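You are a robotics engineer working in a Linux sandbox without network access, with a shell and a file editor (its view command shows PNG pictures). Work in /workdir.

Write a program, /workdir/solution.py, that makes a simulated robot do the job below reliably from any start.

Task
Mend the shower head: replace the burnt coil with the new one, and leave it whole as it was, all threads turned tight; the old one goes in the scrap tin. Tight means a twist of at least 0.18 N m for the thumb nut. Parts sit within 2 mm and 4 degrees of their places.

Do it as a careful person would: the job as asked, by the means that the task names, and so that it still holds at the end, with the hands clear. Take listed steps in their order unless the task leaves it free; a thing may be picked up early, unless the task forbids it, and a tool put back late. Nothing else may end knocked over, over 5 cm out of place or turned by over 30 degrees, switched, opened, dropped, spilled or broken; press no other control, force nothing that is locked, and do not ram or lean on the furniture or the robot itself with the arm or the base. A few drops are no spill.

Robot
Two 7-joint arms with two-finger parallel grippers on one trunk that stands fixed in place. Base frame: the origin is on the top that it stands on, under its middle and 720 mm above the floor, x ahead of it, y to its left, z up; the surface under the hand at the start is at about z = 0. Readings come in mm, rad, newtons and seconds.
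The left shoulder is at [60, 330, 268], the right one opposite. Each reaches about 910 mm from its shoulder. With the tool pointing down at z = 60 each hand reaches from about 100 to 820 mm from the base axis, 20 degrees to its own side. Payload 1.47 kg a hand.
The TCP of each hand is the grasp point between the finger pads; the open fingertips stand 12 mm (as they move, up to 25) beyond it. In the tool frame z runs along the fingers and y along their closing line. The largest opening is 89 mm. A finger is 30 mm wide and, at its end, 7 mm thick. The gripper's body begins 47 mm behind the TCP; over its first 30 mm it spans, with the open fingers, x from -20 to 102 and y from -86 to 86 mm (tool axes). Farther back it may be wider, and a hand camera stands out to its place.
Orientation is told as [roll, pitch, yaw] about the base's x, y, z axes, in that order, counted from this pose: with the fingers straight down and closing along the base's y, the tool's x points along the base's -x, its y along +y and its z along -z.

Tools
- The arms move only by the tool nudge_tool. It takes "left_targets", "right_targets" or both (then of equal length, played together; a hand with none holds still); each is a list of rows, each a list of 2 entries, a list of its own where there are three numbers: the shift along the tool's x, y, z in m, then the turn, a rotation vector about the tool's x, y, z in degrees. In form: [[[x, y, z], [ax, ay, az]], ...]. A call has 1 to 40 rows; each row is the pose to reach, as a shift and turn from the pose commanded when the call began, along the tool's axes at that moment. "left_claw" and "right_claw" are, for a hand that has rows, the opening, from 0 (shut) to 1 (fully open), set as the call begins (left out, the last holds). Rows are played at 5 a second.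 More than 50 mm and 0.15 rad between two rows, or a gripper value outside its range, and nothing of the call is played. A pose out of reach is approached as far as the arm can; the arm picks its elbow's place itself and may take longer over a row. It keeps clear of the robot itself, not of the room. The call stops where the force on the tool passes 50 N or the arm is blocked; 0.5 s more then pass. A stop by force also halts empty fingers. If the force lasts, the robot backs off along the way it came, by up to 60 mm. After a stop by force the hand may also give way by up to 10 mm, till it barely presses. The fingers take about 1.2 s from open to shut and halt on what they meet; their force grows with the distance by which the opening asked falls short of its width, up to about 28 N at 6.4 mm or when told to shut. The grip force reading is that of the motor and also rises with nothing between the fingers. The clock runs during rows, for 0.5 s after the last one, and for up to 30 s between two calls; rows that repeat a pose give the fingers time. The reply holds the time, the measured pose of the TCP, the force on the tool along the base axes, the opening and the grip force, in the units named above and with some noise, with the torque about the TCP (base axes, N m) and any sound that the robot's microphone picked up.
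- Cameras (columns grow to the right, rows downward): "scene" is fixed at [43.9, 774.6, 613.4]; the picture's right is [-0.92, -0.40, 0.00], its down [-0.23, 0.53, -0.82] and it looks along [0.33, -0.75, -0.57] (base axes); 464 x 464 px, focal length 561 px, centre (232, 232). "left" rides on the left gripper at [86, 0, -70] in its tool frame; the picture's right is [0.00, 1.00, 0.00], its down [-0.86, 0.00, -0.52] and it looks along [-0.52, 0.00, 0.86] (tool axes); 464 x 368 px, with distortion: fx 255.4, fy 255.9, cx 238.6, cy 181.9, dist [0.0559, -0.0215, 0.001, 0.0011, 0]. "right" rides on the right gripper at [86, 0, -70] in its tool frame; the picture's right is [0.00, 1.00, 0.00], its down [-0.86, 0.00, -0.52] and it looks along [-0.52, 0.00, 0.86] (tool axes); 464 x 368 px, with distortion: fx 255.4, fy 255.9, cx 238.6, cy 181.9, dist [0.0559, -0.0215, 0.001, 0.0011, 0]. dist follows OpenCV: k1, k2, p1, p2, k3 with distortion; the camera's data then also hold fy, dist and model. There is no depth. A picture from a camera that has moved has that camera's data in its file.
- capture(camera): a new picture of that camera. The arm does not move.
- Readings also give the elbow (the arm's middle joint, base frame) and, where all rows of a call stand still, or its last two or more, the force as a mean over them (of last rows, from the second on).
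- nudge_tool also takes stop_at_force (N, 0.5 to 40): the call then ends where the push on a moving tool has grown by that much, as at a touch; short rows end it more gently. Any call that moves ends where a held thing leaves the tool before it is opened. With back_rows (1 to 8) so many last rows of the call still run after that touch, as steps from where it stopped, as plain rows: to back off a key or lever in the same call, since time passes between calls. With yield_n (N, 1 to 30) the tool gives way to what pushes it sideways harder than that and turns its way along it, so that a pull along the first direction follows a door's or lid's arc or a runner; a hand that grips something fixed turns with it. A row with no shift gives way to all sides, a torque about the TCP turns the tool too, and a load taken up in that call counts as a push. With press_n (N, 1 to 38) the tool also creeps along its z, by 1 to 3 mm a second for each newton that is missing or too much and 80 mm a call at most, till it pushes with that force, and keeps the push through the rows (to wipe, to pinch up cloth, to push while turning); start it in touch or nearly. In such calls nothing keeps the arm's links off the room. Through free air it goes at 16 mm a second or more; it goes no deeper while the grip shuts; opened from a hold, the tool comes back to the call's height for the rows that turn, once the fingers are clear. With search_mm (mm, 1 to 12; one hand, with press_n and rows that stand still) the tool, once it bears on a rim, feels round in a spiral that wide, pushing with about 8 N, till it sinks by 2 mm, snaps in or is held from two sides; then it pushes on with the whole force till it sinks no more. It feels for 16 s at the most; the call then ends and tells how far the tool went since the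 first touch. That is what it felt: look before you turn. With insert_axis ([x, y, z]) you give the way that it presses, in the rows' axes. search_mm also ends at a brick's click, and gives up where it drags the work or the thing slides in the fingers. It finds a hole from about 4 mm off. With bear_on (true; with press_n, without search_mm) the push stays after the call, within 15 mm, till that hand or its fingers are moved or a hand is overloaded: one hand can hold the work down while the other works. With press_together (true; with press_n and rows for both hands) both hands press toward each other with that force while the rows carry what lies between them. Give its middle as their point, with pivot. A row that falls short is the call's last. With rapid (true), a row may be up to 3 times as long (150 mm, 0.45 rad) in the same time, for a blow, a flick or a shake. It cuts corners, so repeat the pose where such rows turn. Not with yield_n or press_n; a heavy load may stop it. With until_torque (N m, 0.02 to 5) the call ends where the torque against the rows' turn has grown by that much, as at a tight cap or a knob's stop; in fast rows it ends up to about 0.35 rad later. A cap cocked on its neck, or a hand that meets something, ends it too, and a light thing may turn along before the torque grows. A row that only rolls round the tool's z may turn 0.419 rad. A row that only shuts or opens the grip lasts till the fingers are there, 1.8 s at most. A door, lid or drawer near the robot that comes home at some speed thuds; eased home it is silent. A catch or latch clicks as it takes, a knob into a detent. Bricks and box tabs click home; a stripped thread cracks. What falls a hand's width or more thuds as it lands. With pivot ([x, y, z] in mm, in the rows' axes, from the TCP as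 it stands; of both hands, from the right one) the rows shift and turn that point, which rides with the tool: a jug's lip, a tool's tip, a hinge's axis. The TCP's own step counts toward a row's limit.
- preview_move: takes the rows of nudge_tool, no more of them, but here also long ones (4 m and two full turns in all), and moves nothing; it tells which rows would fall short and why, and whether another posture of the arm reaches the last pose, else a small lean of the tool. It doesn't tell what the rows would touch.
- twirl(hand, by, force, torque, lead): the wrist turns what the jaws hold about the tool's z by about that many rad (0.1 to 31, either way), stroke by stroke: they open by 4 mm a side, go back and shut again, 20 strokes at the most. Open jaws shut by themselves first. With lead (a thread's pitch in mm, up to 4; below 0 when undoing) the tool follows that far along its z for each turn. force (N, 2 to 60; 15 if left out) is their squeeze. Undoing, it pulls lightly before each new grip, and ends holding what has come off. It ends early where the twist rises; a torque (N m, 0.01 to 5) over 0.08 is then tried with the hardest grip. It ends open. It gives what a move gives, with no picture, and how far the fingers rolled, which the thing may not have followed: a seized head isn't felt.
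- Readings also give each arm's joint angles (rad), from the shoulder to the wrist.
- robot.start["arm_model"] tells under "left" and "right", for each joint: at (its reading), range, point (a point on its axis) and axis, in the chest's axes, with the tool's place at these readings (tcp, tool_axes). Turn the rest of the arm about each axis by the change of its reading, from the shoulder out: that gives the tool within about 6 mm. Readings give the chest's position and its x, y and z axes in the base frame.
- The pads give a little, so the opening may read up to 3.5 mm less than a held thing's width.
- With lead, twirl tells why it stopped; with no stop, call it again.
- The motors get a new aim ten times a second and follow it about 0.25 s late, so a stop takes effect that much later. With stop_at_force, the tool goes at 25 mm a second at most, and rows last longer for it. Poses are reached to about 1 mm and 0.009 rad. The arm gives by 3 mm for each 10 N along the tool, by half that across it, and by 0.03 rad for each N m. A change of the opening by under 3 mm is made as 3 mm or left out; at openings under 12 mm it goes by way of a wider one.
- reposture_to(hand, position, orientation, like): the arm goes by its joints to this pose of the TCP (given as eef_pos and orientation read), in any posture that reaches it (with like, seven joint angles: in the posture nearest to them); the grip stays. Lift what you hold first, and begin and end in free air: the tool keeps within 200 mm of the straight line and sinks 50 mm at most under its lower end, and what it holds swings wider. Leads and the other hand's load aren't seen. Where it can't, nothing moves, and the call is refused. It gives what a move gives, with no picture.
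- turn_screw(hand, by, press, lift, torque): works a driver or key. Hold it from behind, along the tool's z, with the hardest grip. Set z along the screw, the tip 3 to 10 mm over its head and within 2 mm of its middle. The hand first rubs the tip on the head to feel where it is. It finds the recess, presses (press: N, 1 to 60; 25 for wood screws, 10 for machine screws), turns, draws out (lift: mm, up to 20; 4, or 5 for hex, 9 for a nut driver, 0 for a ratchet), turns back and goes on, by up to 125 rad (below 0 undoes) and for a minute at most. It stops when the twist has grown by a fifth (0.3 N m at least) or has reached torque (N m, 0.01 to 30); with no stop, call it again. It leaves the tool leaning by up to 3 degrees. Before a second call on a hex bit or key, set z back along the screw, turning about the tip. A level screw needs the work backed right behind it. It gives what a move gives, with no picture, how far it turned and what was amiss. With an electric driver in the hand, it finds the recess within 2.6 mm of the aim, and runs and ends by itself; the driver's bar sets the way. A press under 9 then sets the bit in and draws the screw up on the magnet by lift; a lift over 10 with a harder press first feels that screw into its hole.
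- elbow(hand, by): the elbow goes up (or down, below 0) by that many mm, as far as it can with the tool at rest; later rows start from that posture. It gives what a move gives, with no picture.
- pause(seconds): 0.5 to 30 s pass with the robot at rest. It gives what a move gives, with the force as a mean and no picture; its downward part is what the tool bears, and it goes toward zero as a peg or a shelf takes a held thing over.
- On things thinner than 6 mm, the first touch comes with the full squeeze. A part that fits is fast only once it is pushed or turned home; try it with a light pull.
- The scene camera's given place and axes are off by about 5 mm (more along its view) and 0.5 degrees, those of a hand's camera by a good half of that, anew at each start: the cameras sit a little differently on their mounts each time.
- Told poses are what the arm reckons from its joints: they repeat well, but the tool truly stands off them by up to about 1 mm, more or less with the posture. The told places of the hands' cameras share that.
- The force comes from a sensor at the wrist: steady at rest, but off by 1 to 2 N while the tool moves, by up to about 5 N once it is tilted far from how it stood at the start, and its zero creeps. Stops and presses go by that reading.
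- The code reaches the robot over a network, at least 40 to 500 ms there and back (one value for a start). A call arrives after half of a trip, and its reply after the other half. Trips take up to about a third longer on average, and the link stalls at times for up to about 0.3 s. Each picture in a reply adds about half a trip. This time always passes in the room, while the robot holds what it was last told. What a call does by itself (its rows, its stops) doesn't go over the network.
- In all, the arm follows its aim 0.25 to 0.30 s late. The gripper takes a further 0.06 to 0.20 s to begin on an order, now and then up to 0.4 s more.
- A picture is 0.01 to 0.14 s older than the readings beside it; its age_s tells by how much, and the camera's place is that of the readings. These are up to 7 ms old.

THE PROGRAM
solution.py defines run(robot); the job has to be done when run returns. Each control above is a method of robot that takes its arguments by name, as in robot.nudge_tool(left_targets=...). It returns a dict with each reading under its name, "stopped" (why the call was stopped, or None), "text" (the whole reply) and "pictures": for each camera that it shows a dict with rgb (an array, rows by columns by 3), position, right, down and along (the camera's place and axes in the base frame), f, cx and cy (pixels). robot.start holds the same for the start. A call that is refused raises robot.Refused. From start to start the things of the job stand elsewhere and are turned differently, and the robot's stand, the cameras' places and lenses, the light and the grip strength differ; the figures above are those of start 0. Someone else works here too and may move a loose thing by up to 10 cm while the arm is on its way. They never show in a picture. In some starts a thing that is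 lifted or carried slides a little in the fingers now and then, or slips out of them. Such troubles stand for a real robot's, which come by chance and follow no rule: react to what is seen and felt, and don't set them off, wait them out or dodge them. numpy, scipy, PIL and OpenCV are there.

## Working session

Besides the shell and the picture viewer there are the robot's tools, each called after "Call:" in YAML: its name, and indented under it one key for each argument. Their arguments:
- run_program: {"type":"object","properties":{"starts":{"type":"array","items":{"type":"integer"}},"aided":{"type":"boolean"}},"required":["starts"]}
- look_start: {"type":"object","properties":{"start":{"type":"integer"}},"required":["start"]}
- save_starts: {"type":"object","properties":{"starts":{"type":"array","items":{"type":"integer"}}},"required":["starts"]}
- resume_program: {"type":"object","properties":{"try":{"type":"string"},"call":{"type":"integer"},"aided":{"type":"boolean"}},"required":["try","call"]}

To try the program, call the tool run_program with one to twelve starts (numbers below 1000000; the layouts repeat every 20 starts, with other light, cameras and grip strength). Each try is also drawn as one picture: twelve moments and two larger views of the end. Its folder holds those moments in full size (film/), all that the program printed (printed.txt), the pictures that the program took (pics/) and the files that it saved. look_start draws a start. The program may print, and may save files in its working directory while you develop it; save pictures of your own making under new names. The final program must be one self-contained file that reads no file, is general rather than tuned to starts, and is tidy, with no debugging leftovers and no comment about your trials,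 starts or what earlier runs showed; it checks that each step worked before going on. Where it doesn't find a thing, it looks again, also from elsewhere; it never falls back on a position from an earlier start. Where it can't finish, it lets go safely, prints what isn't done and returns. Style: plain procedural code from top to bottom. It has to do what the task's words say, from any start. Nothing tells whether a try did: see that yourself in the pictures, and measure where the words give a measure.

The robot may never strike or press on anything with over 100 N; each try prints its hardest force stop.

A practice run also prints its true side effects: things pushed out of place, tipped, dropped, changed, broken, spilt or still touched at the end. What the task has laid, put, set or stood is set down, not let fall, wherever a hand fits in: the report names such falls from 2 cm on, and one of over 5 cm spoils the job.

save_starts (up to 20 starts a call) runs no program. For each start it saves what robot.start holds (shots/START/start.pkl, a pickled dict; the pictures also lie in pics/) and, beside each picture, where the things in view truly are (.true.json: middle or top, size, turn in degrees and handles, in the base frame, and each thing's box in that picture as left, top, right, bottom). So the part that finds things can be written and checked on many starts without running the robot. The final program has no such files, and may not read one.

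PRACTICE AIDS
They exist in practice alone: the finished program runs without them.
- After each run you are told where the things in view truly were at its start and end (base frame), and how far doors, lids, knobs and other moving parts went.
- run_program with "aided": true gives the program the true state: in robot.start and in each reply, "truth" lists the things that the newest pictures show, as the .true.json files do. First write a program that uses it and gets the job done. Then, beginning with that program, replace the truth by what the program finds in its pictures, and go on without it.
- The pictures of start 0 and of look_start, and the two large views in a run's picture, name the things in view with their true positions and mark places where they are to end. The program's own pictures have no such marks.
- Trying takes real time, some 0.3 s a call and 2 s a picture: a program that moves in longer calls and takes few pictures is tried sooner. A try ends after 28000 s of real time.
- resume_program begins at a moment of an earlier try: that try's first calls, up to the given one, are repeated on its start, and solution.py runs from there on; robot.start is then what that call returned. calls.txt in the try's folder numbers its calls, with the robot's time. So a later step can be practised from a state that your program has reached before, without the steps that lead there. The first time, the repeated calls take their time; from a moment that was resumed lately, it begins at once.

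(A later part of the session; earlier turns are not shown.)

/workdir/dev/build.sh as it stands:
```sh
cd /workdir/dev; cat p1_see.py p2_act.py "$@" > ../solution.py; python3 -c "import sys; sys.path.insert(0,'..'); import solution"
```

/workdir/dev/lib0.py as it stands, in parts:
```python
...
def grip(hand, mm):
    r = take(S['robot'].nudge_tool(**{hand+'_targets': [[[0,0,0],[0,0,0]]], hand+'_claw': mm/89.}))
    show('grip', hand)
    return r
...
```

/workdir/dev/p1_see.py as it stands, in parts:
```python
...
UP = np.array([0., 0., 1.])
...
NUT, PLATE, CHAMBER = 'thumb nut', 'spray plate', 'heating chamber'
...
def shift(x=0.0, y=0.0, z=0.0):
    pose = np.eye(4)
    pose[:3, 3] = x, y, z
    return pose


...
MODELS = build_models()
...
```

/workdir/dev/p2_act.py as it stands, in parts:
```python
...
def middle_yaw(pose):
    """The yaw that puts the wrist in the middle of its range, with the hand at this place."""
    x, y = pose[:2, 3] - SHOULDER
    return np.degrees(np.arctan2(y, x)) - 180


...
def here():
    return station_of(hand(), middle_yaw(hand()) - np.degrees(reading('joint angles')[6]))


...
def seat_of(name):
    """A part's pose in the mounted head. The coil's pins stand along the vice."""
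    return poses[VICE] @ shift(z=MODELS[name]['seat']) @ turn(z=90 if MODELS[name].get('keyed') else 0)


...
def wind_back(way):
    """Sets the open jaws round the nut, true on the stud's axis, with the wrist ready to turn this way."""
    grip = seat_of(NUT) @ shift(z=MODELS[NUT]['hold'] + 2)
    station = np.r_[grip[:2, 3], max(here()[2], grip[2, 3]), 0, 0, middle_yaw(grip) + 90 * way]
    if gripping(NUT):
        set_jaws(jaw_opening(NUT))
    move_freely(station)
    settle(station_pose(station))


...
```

```bash
cd /workdir/runs; for s in 021_*; do echo $s $(grep "come off" $s/log.txt | head -1 | cut -c30-70) $(grep "inhand thumb" $s/log.txt | sed -n 2p | cut -c30-100); done
```

```text
021_start1 -15} [224.3, -160.4, 173.5] F [0.3, 0.3, t mid [-1.8 0.4 22.7] d [0.2 0. 2.3] rot [ 0. -0. -0.1] score 0.67
021_start10 -15} [274.6, -210.7, 175.1] F [0.5, 0.2, t mid [ 0.3 -0.6 20.6] d [-0.3 0. 4.4] rot [-0. 0.7 0. ] score 0.
021_start11 -15} [225.1, -161.6, 171.3] F [0.3, -0.3, t mid [-0.1 -0.5 20.8] d [-1.1 -0. 0.6] rot [0. 0.3 0. ] score 0.74
021_start13 -15} [225.9, -260.4, 171.8] F [-0.5, 0.2, t mid [-0.5 -0.2 21. ] d [ 0.7 -0. 1.6] rot [-0. -0. 0.] score 0.71
021_start14 -15} [225.3, -161.0, 177.2] F [-0.1, -0.1 t mid [-1.1 0.2 22.1] d [-0.4 0. 4.2] rot [ 0. -0.4 -0. ] score 0.
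021_start16 -15} [225.4, -160.2, 170.1] F [-0.2, -0.2 t mid [-1.6 -0. 21.3] d [-1.1 0.1 0.2] rot [ 0. -0.6 0. ] score 0.
021_start2 -15} [224.5, -161.0, 170.5] F [0.2, 0.0, t mid [-0. -0.1 21.3] d [-2.2 -0. -0.1] rot [-0. -0.5 -0. ] score 0.
021_start3 -15} [225.5, -160.8, 169.5] F [0.2, 0.1, t mid [-2.3 0.8 22.8] d [-0.6 0.1 -0.9] rot [ 0. -1.3 -0.1] score 0.
021_start4 -15} [274.6, -160.6, 171.6] F [-0.1, -0.6 t mid [-0.3 -0.3 22.2] d [-0.5 -0. 0.4] rot [ 0. -0.3 -0. ] score 0.
021_start5 -15} [224.9, -160.2, 169.6] F [-0.1, -0.2 t mid [ 0.4 -0.2 21.3] d [-1.1 -0. -0.9] rot [ 0. -0.2 -0. ] score 0.
021_start8 -15} [224.8, -110.1, 172.9] F [-0.1, 0.1, t mid [-0.3 0.5 21.7] d [-0.1 -0. 0.7] rot [ 0. -0.5 -0. ] score 0.
021_start9 -15} [225.2, -160.7, 170.8] F [0.1, 0.2, t mid [-1.5 -0. 21.9] d [-0.1 0. 0.8] rot [-0. -0.1 0. ] score 0.
```

```bash
cd /workdir/dev; python3 - <<'EOF'
s = open('p2_act.py').read()
old = '''    grip = seat_of(NUT) @ shift(z=MODELS[NUT]['hold'] + 2)
    station = np.r_[grip[:2, 3], max(here()[2], grip[2, 3]), 0, 0, middle_yaw(grip) + 90 * way]
'''
new = '''    grip = seat_of(NUT) @ shift(z=MODELS[NUT]['hold'])
    rise = np.clip(here()[2] - grip[2, 3], 1 + way, 7)      # the hand follows the lead even where the nut lags
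    station = np.r_[grip[:3, 3] + rise * UP, 0, 0, middle_yaw(grip) + 90 * way]
'''
assert old in s
s = s.replace(old, new)
open('p2_act.py','w').write(s)
EOF
bash build.sh dbg.py
```

```text
(no output)
```

Call:
run_program:
  starts: [20,26,27,32,33,35,37,38,39,42,50,51]
  aided: true

```text
start 20: the program ran to its end; ended at 764 s after 281 calls; force stops 0; side effects: none; picture: runs/022_start20/film.png
truly, at the start (base frame, mm): spray plate middle [225.0, -110.0, 103.0], turned -90.0 degrees; new coil middle [195.0, 52.0, 27.0], turned -32.0 degrees; thumb nut middle [225.0, -110.0, 137.0], turned -90.0 degrees; scrap tin top [230.0, 295.0, 13.0], turned -90.0 degrees; shower head body middle [249.0, -140.0, 74.0], turned -90.0 degrees; shower head leaflet middle [563.0, 109.0, 133.0], turned -89.0 degrees; shower repair board middle [285.0, 60.0, 5.0], turned -90.0 degrees
truly, at the end (base frame, mm): spray plate middle [224.0, -110.0, 103.0], turned -90.0 degrees; thumb nut middle [225.0, -110.0, 137.0], turned 17.0 degrees; burnt coil middle [231.0, 295.0, 31.0], turned -91.0 degrees; scrap tin top [230.0, 295.0, 13.0], turned -90.0 degrees; shower head body middle [249.0, -140.0, 74.0], turned -90.0 degrees; shower repair board middle [285.0, 60.0, 5.0], turned -90.0 degrees; scrap tin middle [230.0, 295.0, 23.0], turned -90.0 degrees
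The shower head is mended.
END clock 763.5 calls 281

start 26: the program ran to its end; ended at 706 s after 279 calls; force stops 0; side effects: none; picture: runs/022_start26/film.png
truly, at the start (base frame, mm): spray plate middle [225.0, -160.0, 103.0], turned -90.0 degrees; new coil middle [169.0, 118.0, 27.0], turned 137.0 degrees; thumb nut middle [225.0, -160.0, 137.0], turned -90.0 degrees; scrap tin top [230.0, 245.0, 13.0], turned -90.0 degrees; shower head leaflet middle [554.0, -17.0, 133.0], turned -87.0 degrees; shower repair board middle [285.0, 10.0, 5.0], turned -90.0 degrees; scrap tin middle [230.0, 245.0, 23.0], turned -90.0 degrees; shower head body middle [249.0, -190.0, 74.0], turned -90.0 degrees
truly, at the end (base frame, mm): spray plate middle [224.0, -159.0, 103.0], turned -90.0 degrees; thumb nut middle [225.0, -160.0, 137.0], turned 32.0 degrees; burnt coil middle [230.0, 247.0, 31.0], turned -91.0 degrees; scrap tin top [230.0, 245.0, 13.0], turned -90.0 degrees; shower head body middle [249.0, -190.0, 74.0], turned -90.0 degrees; shower repair board middle [285.0, 10.0, 5.0], turned -90.0 degrees; shower head leaflet middle [554.0, -17.0, 133.0], turned -87.0 degrees
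The shower head is mended.
END clock 705.7 calls 279

start 27: the program ran to its end; ended at 761 s after 300 calls; force stops 0; side effects: none; picture: runs/022_start27/film.png
truly, at the start (base frame, mm): spray plate middle [225.0, -160.0, 103.0], turned -90.0 degrees; new coil middle [165.0, -23.0, 27.0], turned 7.0 degrees; thumb nut middle [225.0, -160.0, 137.0], turned -90.0 degrees; scrap tin top [230.0, 245.0, 13.0], turned -90.0 degrees; shower head leaflet middle [574.0, 10.0, 133.0], turned -91.0 degrees; shower repair board middle [285.0, 10.0, 5.0], turned -90.0 degrees; scrap tin middle [230.0, 245.0, 23.0], turned -90.0 degrees; shower head body middle [249.0, -190.0, 74.0], turned -90.0 degrees
truly, at the end (base frame, mm): spray plate middle [225.0, -160.0, 103.0], turned -90.0 degrees; thumb nut middle [225.0, -160.0, 137.0], turned 37.0 degrees; burnt coil middle [230.0, 245.0, 31.0], turned -91.0 degrees; scrap tin top [230.0, 245.0, 13.0], turned -90.0 degrees; shower head body middle [249.0, -190.0, 74.0], turned -90.0 degrees; shower repair board middle [285.0, 10.0, 5.0], turned -90.0 degrees; shower head leaflet middle [574.0, 10.0, 133.0], turned -91.0 degrees
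The shower head is mended.
END clock 760.6 calls 300

start 32: the program ran to its end; ended at 758 s after 316 calls; force stops 0; side effects: none; picture: runs/022_start32/film.png
truly, at the start (base frame, mm): spray plate middle [225.0, -110.0, 103.0], turned -90.0 degrees; new coil middle [176.0, 126.0, 27.0], turned 66.0 degrees; thumb nut middle [225.0, -110.0, 137.0], turned -90.0 degrees; scrap tin top [210.0, 273.0, 13.0], turned 136.0 degrees; shower head leaflet middle [551.0, 90.0, 133.0], turned -94.0 degrees; shower head body middle [249.0, -140.0, 74.0], turned -90.0 degrees; scrap tin middle [210.0, 273.0, 23.0], turned 136.0 degrees; shower repair board middle [285.0, 60.0, 5.0], turned -90.0 degrees
truly, at the end (base frame, mm): spray plate middle [225.0, -109.0, 103.0], turned -94.0 degrees; thumb nut middle [225.0, -110.0, 137.0], turned -34.0 degrees; burnt coil middle [211.0, 273.0, 31.0], turned -90.0 degrees; scrap tin top [210.0, 273.0, 13.0], turned 136.0 degrees; shower head body middle [249.0, -140.0, 74.0], turned -90.0 degrees; shower repair board middle [285.0, 60.0, 5.0], turned -90.0 degrees; shower head leaflet middle [551.0, 90.0, 133.0], turned -94.0 degrees
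trying again: the spray plate is not where it was
The shower head is mended.
END clock 757.9 calls 316

start 33: the program ran to its end; ended at 711 s after 308 calls; force stops 0; side effects: none; picture: runs/022_start33/film.png
truly, at the start (base frame, mm): spray plate middle [225.0, -260.0, 103.0], turned -90.0 degrees; new coil middle [168.0, 0.0, 27.0], turned 135.0 degrees; thumb nut middle [225.0, -260.0, 137.0], turned -90.0 degrees; yellow t-shirt middle [285.0, -632.0, 38.0], its own corners (two of the hem, then the upper outer ends) [[287.0, -705.0, 1.0], [277.0, -644.0, 1.0], [371.0, -577.0, 1.0], [204.0, -686.0, 1.0]], the middle of its top edge [287.0, -552.0, 12.0], 18% lying open; shower head leaflet middle [546.0, -143.0, 133.0], turned -90.0 degrees; shower repair board middle [285.0, -90.0, 5.0], turned -90.0 degrees; shower head body middle [249.0, -290.0, 74.0], turned -90.0 degrees
truly, at the end (base frame, mm): spray plate middle [224.0, -259.0, 103.0], turned -90.0 degrees; thumb nut middle [225.0, -260.0, 137.0], turned 64.0 degrees; burnt coil middle [189.0, 137.0, 31.0], turned -89.0 degrees; scrap tin top [188.0, 134.0, 13.0], turned 63.0 degrees; shower head body middle [249.0, -290.0, 74.0], turned -90.0 degrees; shower repair board middle [285.0, -90.0, 5.0], turned -90.0 degrees; shower head leaflet middle [546.0, -143.0, 133.0], turned -90.0 degrees
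The shower head is mended.
END clock 711.4 calls 308

start 35: the program ran to its end; ended at 699 s after 301 calls; force stops 0; side effects: none; picture: runs/022_start35/film.png
truly, at the start (base frame, mm): spray plate middle [225.0, -160.0, 103.0], turned -90.0 degrees; new coil middle [219.0, -13.0, 27.0], turned -167.0 degrees; thumb nut middle [225.0, -160.0, 137.0], turned -90.0 degrees; scrap tin top [230.0, 245.0, 13.0], turned -90.0 degrees; shower head leaflet middle [552.0, -34.0, 133.0], turned -94.0 degrees; shower repair board middle [285.0, 10.0, 5.0], turned -90.0 degrees; scrap tin middle [230.0, 245.0, 23.0], turned -90.0 degrees; shower head body middle [249.0, -190.0, 74.0], turned -90.0 degrees; yellow t-shirt middle [285.0, -532.0, 38.0], its own corners (two of the hem, then the upper outer ends) [[287.0, -605.0, 1.0], [277.0, -544.0, 1.0], [371.0, -477.0, 1.0], [205.0, -586.0, 1.0]], the middle of its top edge [287.0, -452.0, 12.0], 18% lying open
truly, at the end (base frame, mm): spray plate middle [224.0, -159.0, 103.0], turned -90.0 degrees; thumb nut middle [225.0, -160.0, 137.0], turned 47.0 degrees; burnt coil middle [231.0, 246.0, 31.0], turned -92.0 degrees; scrap tin top [230.0, 245.0, 13.0], turned -90.0 degrees; shower head body middle [249.0, -190.0, 74.0], turned -90.0 degrees; shower repair board middle [285.0, 10.0, 5.0], turned -90.0 degrees; shower head leaflet middle [552.0, -34.0, 133.0], turned -94.0 degrees
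The shower head is mended.
END clock 698.7 calls 301

start 37: the program ran to its end; ended at 775 s after 284 calls; force stops 0; side effects: none; picture: runs/022_start37/film.png
truly, at the start (base frame, mm): spray plate middle [225.0, -160.0, 103.0], turned -90.0 degrees; new coil middle [206.0, 110.0, 27.0], turned -78.0 degrees; thumb nut middle [225.0, -160.0, 137.0], turned -90.0 degrees; scrap tin top [230.0, 245.0, 13.0], turned -90.0 degrees; shower head body middle [249.0, -190.0, 74.0], turned -90.0 degrees; shower head leaflet middle [566.0, 16.0, 133.0], turned -87.0 degrees; shower repair board middle [285.0, 10.0, 5.0], turned -90.0 degrees; scrap tin middle [230.0, 245.0, 23.0], turned -90.0 degrees
truly, at the end (base frame, mm): spray plate middle [225.0, -160.0, 103.0], turned -89.0 degrees; thumb nut middle [225.0, -160.0, 137.0], turned 48.0 degrees; burnt coil middle [232.0, 245.0, 31.0], turned -92.0 degrees; scrap tin top [230.0, 245.0, 13.0], turned -90.0 degrees; shower head body middle [249.0, -190.0, 74.0], turned -90.0 degrees; shower repair board middle [285.0, 10.0, 5.0], turned -90.0 degrees; shower head leaflet middle [566.0, 16.0, 133.0], turned -87.0 degrees
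trying again: the spray plate is not where it was
The shower head is mended.
END clock 775.2 calls 284

start 38: the program ran to its end; ended at 725 s after 284 calls; force stops 0; side effects: none; picture: runs/022_start38/film.png
truly, at the start (base frame, mm): spray plate middle [275.0, -160.0, 103.0], turned -90.0 degrees; new coil middle [232.0, 111.0, 27.0], turned -56.0 degrees; thumb nut middle [275.0, -160.0, 137.0], turned -90.0 degrees; scrap tin top [274.0, 233.0, 13.0], turned 152.0 degrees; shower head body middle [299.0, -190.0, 74.0], turned -90.0 degrees; shower head leaflet middle [605.0, 12.0, 133.0], turned -92.0 degrees; shower repair board middle [335.0, 10.0, 5.0], turned -90.0 degrees; scrap tin middle [274.0, 233.0, 23.0], turned 152.0 degrees
truly, at the end (base frame, mm): spray plate middle [274.0, -161.0, 103.0], turned -90.0 degrees; thumb nut middle [275.0, -160.0, 137.0], turned 31.0 degrees; burnt coil middle [275.0, 234.0, 31.0], turned -89.0 degrees; scrap tin top [274.0, 233.0, 13.0], turned 152.0 degrees; shower head body middle [299.0, -190.0, 74.0], turned -90.0 degrees; shower repair board middle [335.0, 10.0, 5.0], turned -90.0 degrees; shower head leaflet middle [605.0, 12.0, 133.0], turned -92.0 degrees
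The shower head is mended.
END clock 724.6 calls 284

start 39: the program ran to its end; ended at 755 s after 315 calls; force stops 0; side effects: none; picture: runs/022_start39/film.png
truly, at the start (base frame, mm): spray plate middle [225.0, -160.0, 103.0], turned -90.0 degrees; new coil middle [179.0, 74.0, 27.0], turned 111.0 degrees; thumb nut middle [225.0, -160.0, 137.0], turned -90.0 degrees; scrap tin top [230.0, 245.0, 13.0], turned -90.0 degrees; shower head leaflet middle [563.0, -12.0, 133.0], turned -86.0 degrees; shower repair board middle [285.0, 10.0, 5.0], turned -90.0 degrees; shower head body middle [249.0, -190.0, 74.0], turned -90.0 degrees; scrap tin middle [230.0, 245.0, 23.0], turned -90.0 degrees
truly, at the end (base frame, mm): spray plate middle [225.0, -159.0, 103.0], turned -90.0 degrees; thumb nut middle [225.0, -160.0, 137.0], turned -23.0 degrees; burnt coil middle [230.0, 247.0, 31.0], turned -91.0 degrees; scrap tin top [230.0, 245.0, 13.0], turned -90.0 degrees; shower head body middle [249.0, -190.0, 74.0], turned -90.0 degrees; shower repair board middle [285.0, 10.0, 5.0], turned -90.0 degrees; shower head leaflet middle [563.0, -12.0, 133.0], turned -86.0 degrees
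trying again: the new coil is not where it was
The shower head is mended.
END clock 755.3 calls 315

start 42: the program ran to its end; ended at 792 s after 370 calls; force stops 0; side effects: none; picture: runs/022_start42/film.png
truly, at the start (base frame, mm): spray plate middle [225.0, -160.0, 103.0], turned -90.0 degrees; new coil middle [114.0, 33.0, 17.0], turned -71.0 degrees; thumb nut middle [225.0, -160.0, 137.0], turned -90.0 degrees; scrap tin top [230.0, 245.0, 13.0], turned -90.0 degrees; shower head leaflet middle [545.0, -32.0, 133.0], turned -92.0 degrees; shower head body middle [249.0, -190.0, 74.0], turned -90.0 degrees; shower repair board middle [285.0, 10.0, 5.0], turned -90.0 degrees; scrap tin middle [230.0, 245.0, 23.0], turned -90.0 degrees
truly, at the end (base frame, mm): spray plate middle [224.0, -160.0, 103.0], turned -90.0 degrees; thumb nut middle [225.0, -160.0, 137.0], turned 36.0 degrees; burnt coil middle [230.0, 246.0, 31.0], turned -88.0 degrees; scrap tin top [230.0, 245.0, 13.0], turned -90.0 degrees; shower head body middle [249.0, -190.0, 74.0], turned -90.0 degrees; shower repair board middle [285.0, 10.0, 5.0], turned -90.0 degrees; shower head leaflet middle [545.0, -32.0, 133.0], turned -92.0 degrees
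trying again: the new coil slipped out of the fingers
The shower head is mended.
END clock 792.4 calls 370

start 50: the program ran to its end; ended at 904 s after 347 calls; force stops 0; side effects: none; picture: runs/022_start50/film.png
truly, at the start (base frame, mm): spray plate middle [275.0, -210.0, 103.0], turned -90.0 degrees; new coil middle [169.0, 82.0, 16.0], turned -117.0 degrees; thumb nut middle [275.0, -210.0, 137.0], turned -90.0 degrees; scrap tin top [241.0, 180.0, 13.0], turned -81.0 degrees; shower head body middle [299.0, -240.0, 74.0], turned -90.0 degrees; shower repair board middle [335.0, -40.0, 5.0], turned -90.0 degrees; scrap tin middle [241.0, 180.0, 23.0], turned -81.0 degrees; shower head leaflet middle [606.0, -26.0, 133.0], turned -87.0 degrees
truly, at the end (base frame, mm): spray plate middle [275.0, -209.0, 103.0], turned -90.0 degrees; thumb nut middle [275.0, -210.0, 137.0], turned 39.0 degrees; burnt coil middle [242.0, 181.0, 31.0], turned -89.0 degrees; scrap tin top [241.0, 180.0, 13.0], turned -81.0 degrees; shower head body middle [299.0, -240.0, 74.0], turned -90.0 degrees; shower repair board middle [335.0, -40.0, 5.0], turned -90.0 degrees; shower head leaflet middle [606.0, -26.0, 133.0], turned -87.0 degrees
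The shower head is mended.
END clock 903.5 calls 347

start 51: the program ran to its end; ended at 612 s after 330 calls; force stops 0; side effects: none; picture: runs/022_start51/film.png
truly, at the start (base frame, mm): spray plate middle [225.0, -160.0, 103.0], turned -90.0 degrees; new coil middle [191.0, 96.0, 27.0], turned 132.0 degrees; thumb nut middle [225.0, -160.0, 137.0], turned -90.0 degrees; scrap tin top [230.0, 245.0, 13.0], turned -90.0 degrees; shower head body middle [249.0, -190.0, 74.0], turned -90.0 degrees; shower head leaflet middle [562.0, -22.0, 133.0], turned -86.0 degrees; shower repair board middle [285.0, 10.0, 5.0], turned -90.0 degrees; scrap tin middle [230.0, 245.0, 23.0], turned -90.0 degrees
truly, at the end (base frame, mm): heating chamber middle [355.0, -287.0, 35.0], turned -90.0 degrees; spray plate middle [266.0, 19.0, 35.0], turned -90.0 degrees; new coil middle [377.0, 148.0, 25.0], turned -148.0 degrees; thumb nut middle [344.0, -72.0, 17.0], turned 42.0 degrees; burnt coil middle [232.0, 245.0, 31.0], turned -90.0 degrees; scrap tin top [230.0, 245.0, 13.0], turned -90.0 degrees; shower head leaflet middle [562.0, -22.0, 133.0], turned -86.0 degrees; scrap tin middle [230.0, 245.0, 23.0], turned -90.0 degrees; shower repair board middle [285.0, 10.0, 5.0], turned -90.0 degrees; shower head body middle [250.0, -190.0, 74.0], turned -90.0 degrees
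trying again: the new coil did not find its pins
trying again: the new coil did not find its pins
trying again: the new coil did not find its pins
trying again: the new coil slipped out of the fingers
Stopped: the hand cannot get at the new coil. Not done: plug the new coil in; put the heating chamber back; put the spray plate back; screw the thumb nut tight.
END clock 612.1 calls 330
```

```bash
cd /workdir/runs; grep -v "preview" 022_start51/log.txt | sed -n '/handle burnt coil/,$p' | cut -c1-235
```

```text
112  328.6 > handle burnt coil scrap
112  328.6  > grasp burnt coil
115  331.8   follow burnt coil <[ 225.1 -160.8   69. ] h90.6 t0.0> agr 0.56 d [-0.  -0.4  0. ] ([225.0, -160.0, 87.0], -90.0, 0)
117  334.5   follow burnt coil <[ 225.  -160.6   69. ] h90.5 t0.0> agr 0.62 d [-0.1  0.1  0. ] ([225.0, -160.0, 87.0], -90.0, 0)
119  337.2   follow burnt coil <[ 225.2 -160.6   69. ] h90.2 t0.0> agr 0.50 d [ 0.2  0.1 -0. ] ([225.0, -160.0, 87.0], -90.0, 0)
121  339.5   follow burnt coil <[ 225.4 -160.5   69. ] h90.9 t0.0> agr 0.47 d [ 0.2  0.  -0. ] ([225.0, -160.0, 87.0], -90.0, 0)
121  339.5   inhand burnt coil mid [-0.3  0.1 21.6] d [-0.6  0.   0.5] rot [-0.  -0.4  0.4] score 0.54 op 34.6 est [ 224.8 -160.6   86.5] ([225.0, -160.0, 87.0], -90.0, 0)
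121  339.5  > take_off_stud burnt coil
122  339.5   . nudge {} [225.2, -160.0, 124.7] F [-0.5, -0.3, -0.3] op 34.6  ['heard: pop']
123  344.7  > scrap
123  344.7   > bring [15] 50 [1]
128  350.1    inhand burnt coil mid [-0.8  0.1 22. ] d [ 0.  -0.  -0.1] rot [ 0.  -0.2  0.3] score 0.63 op 34.6 est [230.9 245.1  80.5] ([231.0, 245.0, 80.0], -90.0, 0)
128  350.1   bring = <[230.4 245.   13. ] h90.2 t0.0>
129  350.1   follow scrap tin <[230.7 244.9   9. ] h90.3 t0.0> agr 0.74 d [ 0.3 -0.1  0. ] ([230.0, 245.0, 23.0], -90.0, 0)
131  353.2    . nudge {'stop_at_force': 3} [231.7, 245.1, 53.1] F [-0.4, -0.5, 0.4] op 34.6 touch 
131  355.7   lower_to <[230.4 245.   13. ] h90.2 t0.0> = 0.53
133  358.1 > handle new coil plug_in
133  358.1  > grasp new coil
136  360.1   follow new coil <[190.6  95.3   9. ] h131.2 t0.0> agr 0.67 d [-0.5 -0.1  0. ] ([191.0, 96.0, 27.0], 132.0, 0)
138  362.9   follow new coil <[190.7  95.4   9. ] h131.4 t0.0> agr 0.61 d [0.2 0.1 0. ] ([191.0, 96.0, 27.0], 132.0, 0)
140  365.8   follow new coil <[190.7  95.4   9. ] h131.7 t0.0> agr 0.60 d [0. 0. 0.] ([191.0, 96.0, 27.0], 132.0, 0)
142  368.3   follow new coil <[190.3  95.5   9. ] h131.4 t0.0> agr 0.62 d [-0.4  0.1  0. ] ([191.0, 96.0, 27.0], 132.0, 0)
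142  368.3   inhand new coil mid [-0.4 -0.  21.7] d [ 0.1  0.  -0.3] rot [ 0.1 -0.6 -0.1] score 0.69 op 34.6 est [190.4  95.6  27.3] ([191.0, 96.0, 27.0], 132.0, 0)
143  369.9  > plug_in
143  369.9   > slide_onto_stud
143  369.9    > bring [2] 84.00
147  374.2     inhand new coil mid [-0.3  0.  21.4] d [-0.6  0.   0.7] rot [ 0.1 -0.4 -1. ] score 0.60 op 33.9 est [ 225.4 -160.3  169.8] ([226.0, -160.0, 170.0], 99.0, 0)
151  378.8    bring = <[ 225.2 -160.3   69. ] h90.1 t0.0>
153  379.6     . nudge {'stop_at_force': 3} [225.5, -160.3, 177.1] F [-0.5, -0.1, -0.7] op 33.9 touch 
153  381.5    lower_to <[ 225.2 -160.3  138. ] h90.1 t0.0> 9 = -0.57
154  381.5    . nudge {'press_n': 8, 'search_mm': 5} [224.0, -161.3, 114.9] F [-0.4, -0.1, 0.3] op 33.9 stopped in row 10 (right hand): it sank and bears again, or is held from two sides; the co ['the right tool went since the first to
155  387.6    . nudge {'press_n': 1, 'yield_n': 1} [224.1, -161.1, 114.9] F [-0.8, -0.8, 2.4] op 33.9  
156  389.9     . nudge {'stop_at_force': 3} [224.0, -161.2, 114.9] F [-0.7, -0.3, 0.4] op 33.9 touch 
156  391.0    lower_to <[ 225.2 -160.3   69. ] h90.1 t0.0> 3 = 6.24
157  391.0    . nudge {'press_n': 6, 'yield_n': 2} [224.9, -160.4, 115.0] F [-1.9, -0.8, 6.5] op 33.9  
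158  393.6    . nudge {'press_n': 1, 'yield_n': 1} [223.9, -161.3, 115.0] F [-0.5, 0.5, -0.5] op 33.6  
158  395.9   slide_onto_stud = <[ 225.2 -160.3   69. ] h90.1 t0.0>
161  397.6    . nudge {'stop_at_force': 3} [225.4, -160.2, 115.2] F [-1.2, -0.6, -0.5] op 33.6 touch 
161  399.1   lower_to <[ 225.2 -160.3   69. ] h90.1 t0.0> 3 = 6.53
163  400.2    . nudge {'stop_at_force': 3} [225.5, -160.2, 117.0] F [-1.2, -0.2, -0.8] op 33.6 touch 
163  401.3   lower_to <[ 225.2 -160.3   69. ] h90.1 t0.0> 3 = 8.34
165  402.3    . nudge {'stop_at_force': 3} [225.5, -160.4, 115.2] F [-1.2, -0.4, -0.3] op 33.6 touch 
165  403.9   lower_to <[ 225.2 -160.3   69. ] h90.1 t0.0> 3 = 6.53
167  405.1    . nudge {'stop_at_force': 3} [225.5, -160.2, 116.4] F [-1.2, 0.0, -0.3] op 33.6 touch 
167  406.3   lower_to <[ 225.2 -160.3   69. ] h90.1 t0.0> 3 = 7.73
169  407.8    . nudge {'stop_at_force': 3} [225.6, -160.5, 116.9] F [-1.5, -0.3, -0.9] op 33.6 touch 
169  408.9   lower_to <[ 225.2 -160.3   69. ] h90.1 t0.0> 3 = 8.23
171  410.3    . nudge {'stop_at_force': 3} [225.6, -160.3, 117.4] F [-1.3, -0.2, -0.9] op 33.6 touch 
171  411.5   lower_to <[ 225.2 -160.3   69. ] h90.1 t0.0> 3 = 8.73
171  411.5  PRINT trying again: the new coil did not find its pins
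171  411.5  > recover
173  413.7   inhand new coil mid [-0.3  0.  21.4] d [-1.  -0.   0.8] rot [-0.1 -1.  -0.9] score 0.58 op 33.3 est [ 226.1 -159.9  155.6] ([227.0, -160.0, 156.0], 90.0, 1)
173  413.7   > park
173  413.7    > bring [723] 25
178  420.3     inhand new coil mid [-1.3 -0.  22.2] d [-2.4 -0.1  5. ] rot [ 0.  -2.1  0.1] score 0.48 op 32.6 est [360.4 171.2  46.4] ([361.0, 174.0, 48.0], -162.0, 0)
180  422.3    bring = <[360.4 173.4   9. ] h-179.0 t0.0>
182  423.7     . nudge {'stop_at_force': 3} [361.0, 175.9, 53.2] F [-0.9, -0.1, 0.2] op 32.6 touch 
182  426.4    lower_to <[360.4 173.4   9. ] h-179.0 t0.0> = -1.49
184  428.9  > grasp new coil
187  429.9   follow new coil <[361.1 177.2   9. ] h-177.2 t0.0> agr 0.59 d [0.3 3.4 0. ] ([361.0, 178.0, 27.0], -162.0, 0)
189  432.6   follow new coil <[361.1 177.5   9. ] h-178.4 t0.0> agr 0.51 d [0.  0.3 0. ] ([361.0, 178.0, 27.0], -162.0, 0)
191  435.3   follow new coil <[361.1 177.5   9. ] h179.3 t0.0> agr 0.48 d [-0.1  0.   0. ] ([361.0, 178.0, 27.0], -162.0, 0)
194  437.9   follow new coil <[361.4 177.6   9. ] h177.3 t0.0> agr 0.44 d [0.3 0.  0. ] ([361.0, 178.0, 27.0], -163.0, 0)
194  437.9   inhand new coil mid [-1.   0.  21.4] d [ 0.5 -0.  -0.7] rot [-0.  -0.3  0.2] score 0.49 op 32.6 est [361.4 178.1  27.7] ([361.0, 178.0, 27.0], -163.0, 0)
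195  439.5  > plug_in
195  439.5   > slide_onto_stud
195  439.5    > bring [2] 84.00
199  444.9     inhand new coil mid [-0.5  0.  20.6] d [-0.7  0.   0.4] rot [ 0.  -0.3 -0.1] score 0.59 op 32.6 est [ 227.4 -160.3  171.4] ([228.0, -160.0, 171.0], 110.0, 0)
200  446.3    bring = <[ 225.2 -160.3   69. ] h90.1 t0.0>
205  453.6    lower_to <[ 225.2 -160.3  138. ] h90.1 t0.0> 9 = -8.85
207  456.4     . nudge {'stop_at_force': 3} [226.1, -160.5, 114.4] F [-1.1, 0.3, -0.3] op 32.6 touch 
207  457.9    lower_to <[ 225.2 -160.3   69. ] h90.1 t0.0> 3 = 6.05
208  457.9    . nudge {'press_n': 6, 'yield_n': 2} [226.3, -160.3, 114.4] F [-0.8, 0.3, 3.7] op 32.6  
209  460.5    . nudge {'press_n': 1, 'yield_n': 1} [226.0, -160.6, 114.4] F [-0.4, 0.1, -0.4] op 32.6  
209  462.8   slide_onto_stud = <[ 225.2 -160.3   69. ] h90.1 t0.0>
212  464.5    . nudge {'stop_at_force': 3} [226.1, -160.2, 114.5] F [-0.6, -0.1, -0.4] op 32.6 touch 
212  466.1   lower_to <[ 225.2 -160.3   69. ] h90.1 t0.0> 3 = 6.14
214  467.1    . nudge {'stop_at_force': 3} [226.3, -160.1, 114.4] F [-0.9, -0.2, 0.0] op 32.6 touch 
214  468.6   lower_to <[ 225.2 -160.3   69. ] h90.1 t0.0> 3 = 6.05
216  469.7    . nudge {'stop_at_force': 3} [225.8, -160.1, 114.5] F [-0.9, -0.3, -0.1] op 32.6 touch 
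216  471.2   lower_to <[ 225.2 -160.3   69. ] h90.1 t0.0> 3 = 6.15
219  473.4    . nudge {'stop_at_force': 3} [226.2, -160.3, 114.4] F [-1.0, 0.1, -0.2] op 32.6 touch 
219  474.8   lower_to <[ 225.2 -160.3   69. ] h90.1 t0.0> 3 = 6.04
223  478.0    . nudge {'stop_at_force': 3} [226.0, -159.6, 114.6] F [-1.3, -0.2, -0.2] op 32.6 touch 
223  479.4   lower_to <[ 225.2 -160.3   69. ] h90.1 t0.0> 3 = 6.24
228  483.4    . nudge {'stop_at_force': 3} [226.2, -160.8, 114.4] F [-0.7, -0.1, 0.1] op 32.6 touch 
228  485.0   lower_to <[ 225.2 -160.3   69. ] h90.1 t0.0> 3 = 6.04
228  485.0  PRINT trying again: the new coil did not find its pins
228  485.0  > recover
230  487.2   inhand new coil mid [-0.5  0.  20.6] d [-0.7  0.   0.3] rot [ 0.  -0.5  0.3] score 0.59 op 32.6 est [ 225.8 -160.8  153.3] ([226.0, -161.0, 154.0], 95.0, 0)
230  487.2   > park
230  487.2    > bring [723] 25
235  494.3     inhand new coil mid [-0.5  0.  20.6] d [-0.3 -0.   0.1] rot [ 0.  -0.2  0.2] score 0.51 op 32.6 est [360.1 174.4  53.3] ([360.0, 175.0, 53.0], -162.0, 0)
239  498.8    bring = <[360.4 173.4   9. ] h178.1 t0.0>
241  500.3     . nudge {'stop_at_force': 3} [359.5, 174.5, 48.5] F [-0.7, -0.1, 0.1] op 32.6 touch 
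241  502.7    lower_to <[360.4 173.4   9. ] h178.1 t0.0> = 0.14
243  505.1  > grasp new coil
246  506.1   follow new coil <[359.6 173.9   9. ] h177.9 t0.0> agr 0.56 d [0.1 0.2 0. ] ([360.0, 174.0, 27.0], -162.0, 0)
248  508.8   follow new coil <[359.7 173.8   9. ] h179.7 t0.0> agr 0.47 d [ 0.1 -0.1  0. ] ([360.0, 174.0, 27.0], -162.0, 0)
250  511.3   follow new coil <[359.8 174.    9. ] h178.4 t0.0> agr 0.49 d [0.1 0.2 0. ] ([360.0, 174.0, 27.0], -162.0, 0)
256  516.5   follow new coil <[359.6 173.9   9. ] h178.8 t0.0> agr 0.47 d [-0.2 -0.1  0. ] ([360.0, 174.0, 27.0], -162.0, 0)
256  516.5   inhand new coil mid [-0.5  0.1 22.2] d [ 0.8 -0.  -1. ] rot [-0.  -0.2 -0.1] score 0.56 op 32.6 est [359.5 174.7  28. ] ([360.0, 174.0, 27.0], -162.0, 0)
257  518.0  > plug_in
257  518.0   > slide_onto_stud
257  518.0    > bring [2] 84.00
261  524.1     inhand new coil mid [ 0.3  0.1 21.2] d [-0.6  0.   0.3] rot [ 0.  -0.2  0.5] score 0.60 op 32.6 est [ 227.6 -160.5  172.3] ([228.0, -160.0, 172.0], 109.0, 0)
265  528.6    bring = <[ 225.2 -160.3   69. ] h90.1 t0.0>
267  532.3    lower_to <[ 225.2 -160.3  138. ] h90.1 t0.0> 9 = -9.29
269  535.1     . nudge {'stop_at_force': 3} [225.7, -160.2, 115.0] F [-0.7, 0.1, 0.3] op 32.6 touch 
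269  536.6    lower_to <[ 225.2 -160.3   69. ] h90.1 t0.0> 3 = 5.81
270  536.6    . nudge {'press_n': 6, 'yield_n': 2} [225.8, -160.2, 114.9] F [-1.8, -1.2, 6.8] op 32.6  
271  539.2    . nudge {'press_n': 1, 'yield_n': 1} [224.7, -160.6, 115.1] F [-0.8, 0.0, 0.3] op 32.6  
271  541.5   slide_onto_stud = <[ 225.2 -160.3   69. ] h90.1 t0.0>
273  542.3    . nudge {'stop_at_force': 3} [225.8, -160.7, 115.3] F [-0.7, -0.1, 0.4] op 32.6 touch 
273  543.7   lower_to <[ 225.2 -160.3   69. ] h90.1 t0.0> 3 = 6.11
275  544.8    . nudge {'stop_at_force': 3} [226.0, -160.2, 115.5] F [-0.5, -0.1, 0.1] op 32.6 touch 
275  546.2   lower_to <[ 225.2 -160.3   69. ] h90.1 t0.0> 3 = 6.31
277  547.3    . nudge {'stop_at_force': 3} [225.6, -160.4, 115.2] F [-0.9, -0.3, 0.1] op 32.6 touch 
277  548.7   lower_to <[ 225.2 -160.3   69. ] h90.1 t0.0> 3 = 6.01
279  549.9    . nudge {'stop_at_force': 3} [225.9, -160.5, 115.2] F [-0.6, 0.2, 0.1] op 32.6 touch 
279  551.4   lower_to <[ 225.2 -160.3   69. ] h90.1 t0.0> 3 = 6.01
284  555.4    . nudge {'stop_at_force': 3} [225.6, -160.0, 115.2] F [-0.9, -0.5, 0.3] op 32.6 touch 
284  557.0   lower_to <[ 225.2 -160.3   69. ] h90.1 t0.0> 3 = 6.01
286  558.5    . nudge {'stop_at_force': 3} [225.1, -160.2, 114.2] F [-1.2, -0.4, -0.7] op 32.6 touch 
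286  560.0   lower_to <[ 225.2 -160.3   69. ] h90.1 t0.0> 3 = 5.01
286  560.0  PRINT trying again: the new coil did not find its pins
286  560.0  > recover
288  562.3   inhand new coil mid [ 0.3  0.1 21.2] d [-1.   0.   0.5] rot [ 0.  -0.7  0.7] score 0.62 op 32.6 est [ 225.9 -160.6  153.2] ([226.0, -160.0, 153.0], 94.0, 0)
288  562.3   > park
288  562.3    > bring [723] 25
293  568.7     inhand new coil mid [-0.7  0.1 21.7] d [-0.4 -0.1  1.7] rot [-0.1 -1.2  0.2] score 0.49 op 32.6 est [360.8 174.1  51. ] ([361.0, 175.0, 51.0], -161.0, 1)
297  572.4    bring = <[360.4 173.4   9. ] h-180.0 t0.0>
299  573.9     . nudge {'stop_at_force': 3} [359.7, 174.8, 51.1] F [-0.8, -0.1, 0.0] op 32.6 touch 
299  576.4    lower_to <[360.4 173.4   9. ] h-180.0 t0.0> = -0.38
301  578.9  > grasp new coil
304  580.0   follow new coil <[360.  175.5   9. ] h-179.4 t0.0> agr 0.58 d [0.2 1.9 0. ] ([360.0, 176.0, 27.0], -162.0, 0)
306  582.7   follow new coil <[360.1 175.6   9. ] h-176.1 t0.0> agr 0.49 d [0.1 0.1 0. ] ([360.0, 176.0, 27.0], -162.0, 0)
308  585.2   follow new coil <[360.2 175.7   9. ] h-172.8 t0.0> agr 0.50 d [0.1 0.1 0. ] ([360.0, 176.0, 27.0], -162.0, 0)
311  587.9   follow new coil <[360.5 175.6   9. ] h-170.9 t0.0> agr 0.46 d [ 0.3 -0.1  0. ] ([360.0, 176.0, 27.0], -162.0, 0)
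311  587.9   inhand new coil mid [-0.3  0.  22. ] d [ 0.6 -0.  -1. ] rot [ 0.  -0.6 -0.4] score 0.55 op 33.6 est [360.4 176.2  28. ] ([360.0, 176.0, 27.0], -162.0, 0)
312  589.5  > plug_in
312  589.5   > slide_onto_stud
312  589.5    > bring [2] 84.00
315  591.1     . nudge {} [358.5, 169.3, 192.3] F [-1.0, 0.1, -0.3] op 0.0 stopped in row 1 (right hand): the held thing left the tool; the commanded pose is now the ['heard: thud']
315  591.8  PRINT trying again: the new coil slipped out of the fingers
315  591.8  > recover
317  594.7  > find new coil
329  609.8   fit_near [2] new coil [377.3 151.1  21.6] = <[367.6 163.1  25.9] h32.6 t88.6>
329  609.8  > grasp new coil
329  609.8 PRINT Stopped: the hand cannot get at the new coil. Not done: plug the new coil in; put the heating chamber back; put the spray plate back; screw the thumb nut tight.
```

```bash
cd /workdir/runs; grep -c preview 022_*/log.txt; grep -v "preview" 022_start42/log.txt | grep -n -B22 -A32 "slipped" | cut -c1-235
```

```text
022_start20/log.txt:0
022_start26/log.txt:0
022_start27/log.txt:0
022_start32/log.txt:0
022_start33/log.txt:0
022_start35/log.txt:0
022_start37/log.txt:0
022_start38/log.txt:0
022_start39/log.txt:0
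022_start42/log.txt:0
022_start50/log.txt:0
022_start51/log.txt:0
20- 55   67.3   lower_to <[300.4  -6.8  26. ] h-108.4 t89.5> = -0.06
21- 57   70.6  > grasp new coil
22- 61   77.0   follow new coil <[300.1  -5.4  26. ] h-108.7 t89.3> agr 0.62 d [-0.6  0.5  0. ] ([288.0, 7.0, 26.0], -135.0, 90)
23- 63   79.6   follow new coil <[300.5  -5.1  26. ] h-108.2 t89.5> agr 0.60 d [ 0.4  0.3 -0. ] ([288.0, 7.0, 26.0], -135.0, 90)
24- 65   82.2   follow new coil <[300.4  -5.1  26. ] h-107.9 t89.7> agr 0.60 d [-0.1 -0.1  0. ] ([288.0, 7.0, 26.0], -135.0, 90)
25- 71   87.2   follow new coil <[300.9  -4.4  26.1] h-107.7 t89.5> agr 0.57 d [0.5 0.7 0.1] ([288.0, 7.0, 26.0], -135.0, 90)
26- 71   87.2   inhand new coil mid [-7.6  0.5 20.3] d [-0.  0.  0.] rot [-0.  0. -0.] score 0.61 op 33.9 est [287.9   8.1  26.2] ([288.0, 7.0, 26.0], -135.0, 90)
27- 72   88.9  > park
28- 72   88.9   > bring [224] 25
29- 77   96.3    inhand new coil mid [-7.6  0.5 20.3] d [ 0.1  0.  -0.2] rot [-0.  -0.1 -0.2] score 0.68 op 33.9 est [323.3  42.7  50.9] ([324.0, 43.0, 50.0], 143.0, 1)
30- 79   98.2   bring = <[323.4  42.1   9. ] h143.2 t0.0>
31- 81   99.7    . nudge {'stop_at_force': 3} [309.5, 35.0, 43.4] F [0.1, -0.6, -0.1] op 33.9 touch 
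32- 81  101.8   lower_to <[323.4  42.1   9. ] h143.2 t0.0> = 0.95
33- 83  104.3  > grasp new coil
34- 86  107.0   follow new coil <[323.   42.1   9. ] h143.1 t0.0> agr 0.60 d [-0.4  0.6  0. ] ([323.0, 42.0, 27.0], 143.0, 0)
35- 88  109.6   follow new coil <[323.2  42.2   9. ] h143.4 t0.0> agr 0.61 d [0.2 0.1 0. ] ([323.0, 42.0, 27.0], 143.0, 0)
36- 90  112.0   follow new coil <[323.   42.1   9. ] h143.6 t0.0> agr 0.56 d [-0.2 -0.1  0. ] ([323.0, 42.0, 27.0], 143.0, 0)
37- 94  115.3   follow new coil <[323.1  42.2   9. ] h143.3 t0.0> agr 0.56 d [0.1 0.  0. ] ([323.0, 42.0, 27.0], 143.0, 0)
38- 94  115.3   inhand new coil mid [ 0.9  0.2 21.7] d [-0.2 -0.  -0. ] rot [-0.1 -0.7 -0.1] score 0.62 op 34.5 est [323.  42.  27.] ([323.0, 42.0, 27.0], 143.0, 0)
39- 95  116.8  > park
40- 95  116.8   > bring [3120] 25
41- 97  116.8    . nudge {} [347.0, -66.2, 73.2] F [0.0, 0.5, 0.2] op 1.7 stopped in row 5 (right hand): the held thing left the tool; the commanded pose is now the 
42: 97  119.1  PRINT trying again: the new coil slipped out of the fingers
43- 97  119.1  > recover
44- 99  122.3  > find new coil
45-111  137.7   fit_near [2] new coil [350.9 -69.1  22.5] = <[347.9 -67.3   9. ] h179.5 t0.0>
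46-111  137.7  > grasp new coil
47-114  141.1   follow new coil <[347.9 -67.3   9. ] h179.2 t0.0> agr 0.61 d [ 0. -0.  0.] ([348.0, -67.0, 27.0], 180.0, 0)
48-116  143.7   follow new coil <[348.  -67.2   9. ] h179.0 t0.0> agr 0.59 d [0.1 0.1 0. ] ([348.0, -67.0, 27.0], 180.0, 0)
49-118  146.1   follow new coil <[347.8 -67.2   9. ] h179.6 t0.0> agr 0.56 d [-0.1  0.1  0. ] ([348.0, -67.0, 27.0], 180.0, 0)
50-121  148.6   follow new coil <[348.  -67.3   9. ] h-179.3 t0.0> agr 0.52 d [ 0.2 -0.2  0. ] ([348.0, -67.0, 27.0], -180.0, 0)
51-121  148.6   inhand new coil mid [ 0.5  0.2 21.4] d [-0.3  0.   0.1] rot [-0.  -0.9  0.5] score 0.58 op 34.5 est [348.  -67.7  26.9] ([348.0, -67.0, 27.0], -180.0, 0)
52-122  150.1  > park
53-122  150.1   > bring [3120] 25
54-124  150.1    inhand new coil mid [ 0.2  0.2 21.5] d [-0. -0.  0.] rot [-0.   0.2 -0.4] score 0.61 op 34.5 est [347.8 -67.   51.4] ([348.0, -67.0, 51.0], -180.0, 0)
55-125  151.6   bring = <[348.  -65.7   9. ] h-178.7 t0.0>
56-127  153.0    . nudge {'stop_at_force': 3} [348.7, -66.3, 48.6] F [0.1, 0.5, -0.1] op 34.5 touch 
57-127  155.3   lower_to <[348.  -65.7   9. ] h-178.7 t0.0> = 0.16
58-129  157.7 > handle thumb nut park
59-129  157.7  > grasp thumb nut
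60-132  159.7   follow thumb nut <[ 224.9 -160.2  129. ] h0.3 t0.0> agr 0.72 d [-0.  -0.2 -0. ] ([225.0, -160.0, 137.0], -90.0, 0)
61-134  162.3   follow thumb nut <[ 224.9 -160.1  129. ] h0.3 t0.0> agr 0.66 d [-0.   0.1 -0. ] ([225.0, -160.0, 137.0], -90.0, 0)
62-136  164.7   follow thumb nut <[ 225.  -160.1  129. ] h0.3 t0.0> agr 0.59 d [ 0. -0. -0.] ([225.0, -160.0, 137.0], -90.0, 0)
63-138  166.4   follow thumb nut <[ 225.2 -160.6  129. ] h0.3 t0.0> agr 0.52 d [ 0.3 -0.4 -0. ] ([225.0, -160.0, 137.0], -90.0, 0)
64-138  166.4   inhand thumb nut mid [-0.3  0.2 20.8] d [-0.4 -0.   0.7] rot [-0.   2.8  0. ] score 0.70 op 29.9 est [ 225.2 -161.   136. ] ([225.0, -160.0, 137.0], -90.0, 0)
65-138  166.4  > take_off_stud thumb nut
66-141  172.1    . twirl {'by': -12.5} [224.8, -159.9, 159.6] F [-0.4, 0.7, -0.4] op 44.4  ['fingers rolled: -12.497']
67-141  234.8   twirl -1 = 
68-145  241.7    . twirl {'by': -12.5} [225.1, -160.3, 162.2] F [-0.2, 0.6, -0.6] op 44.4  ['fingers rolled: -12.497']
69-145  295.2   twirl -1 = 
70-148  301.3    . twirl {'by': -12.5} [225.3, -160.5, 165.6] F [-0.1, 0.3, -0.3] op 44.4  ['fingers rolled: -12.497']
71-148  355.0   twirl -1 = 
72-151  361.1    . twirl {'by': -12.5} [225.8, -160.1, 170.4] F [-0.3, 0.2, -0.8] op 29.6 it has come off its thread and is still held ['fingers rolled: -4.014']
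73-151  370.9   twirl -1 = it has come off its thread and is still held
74-152  371.9  > park
```

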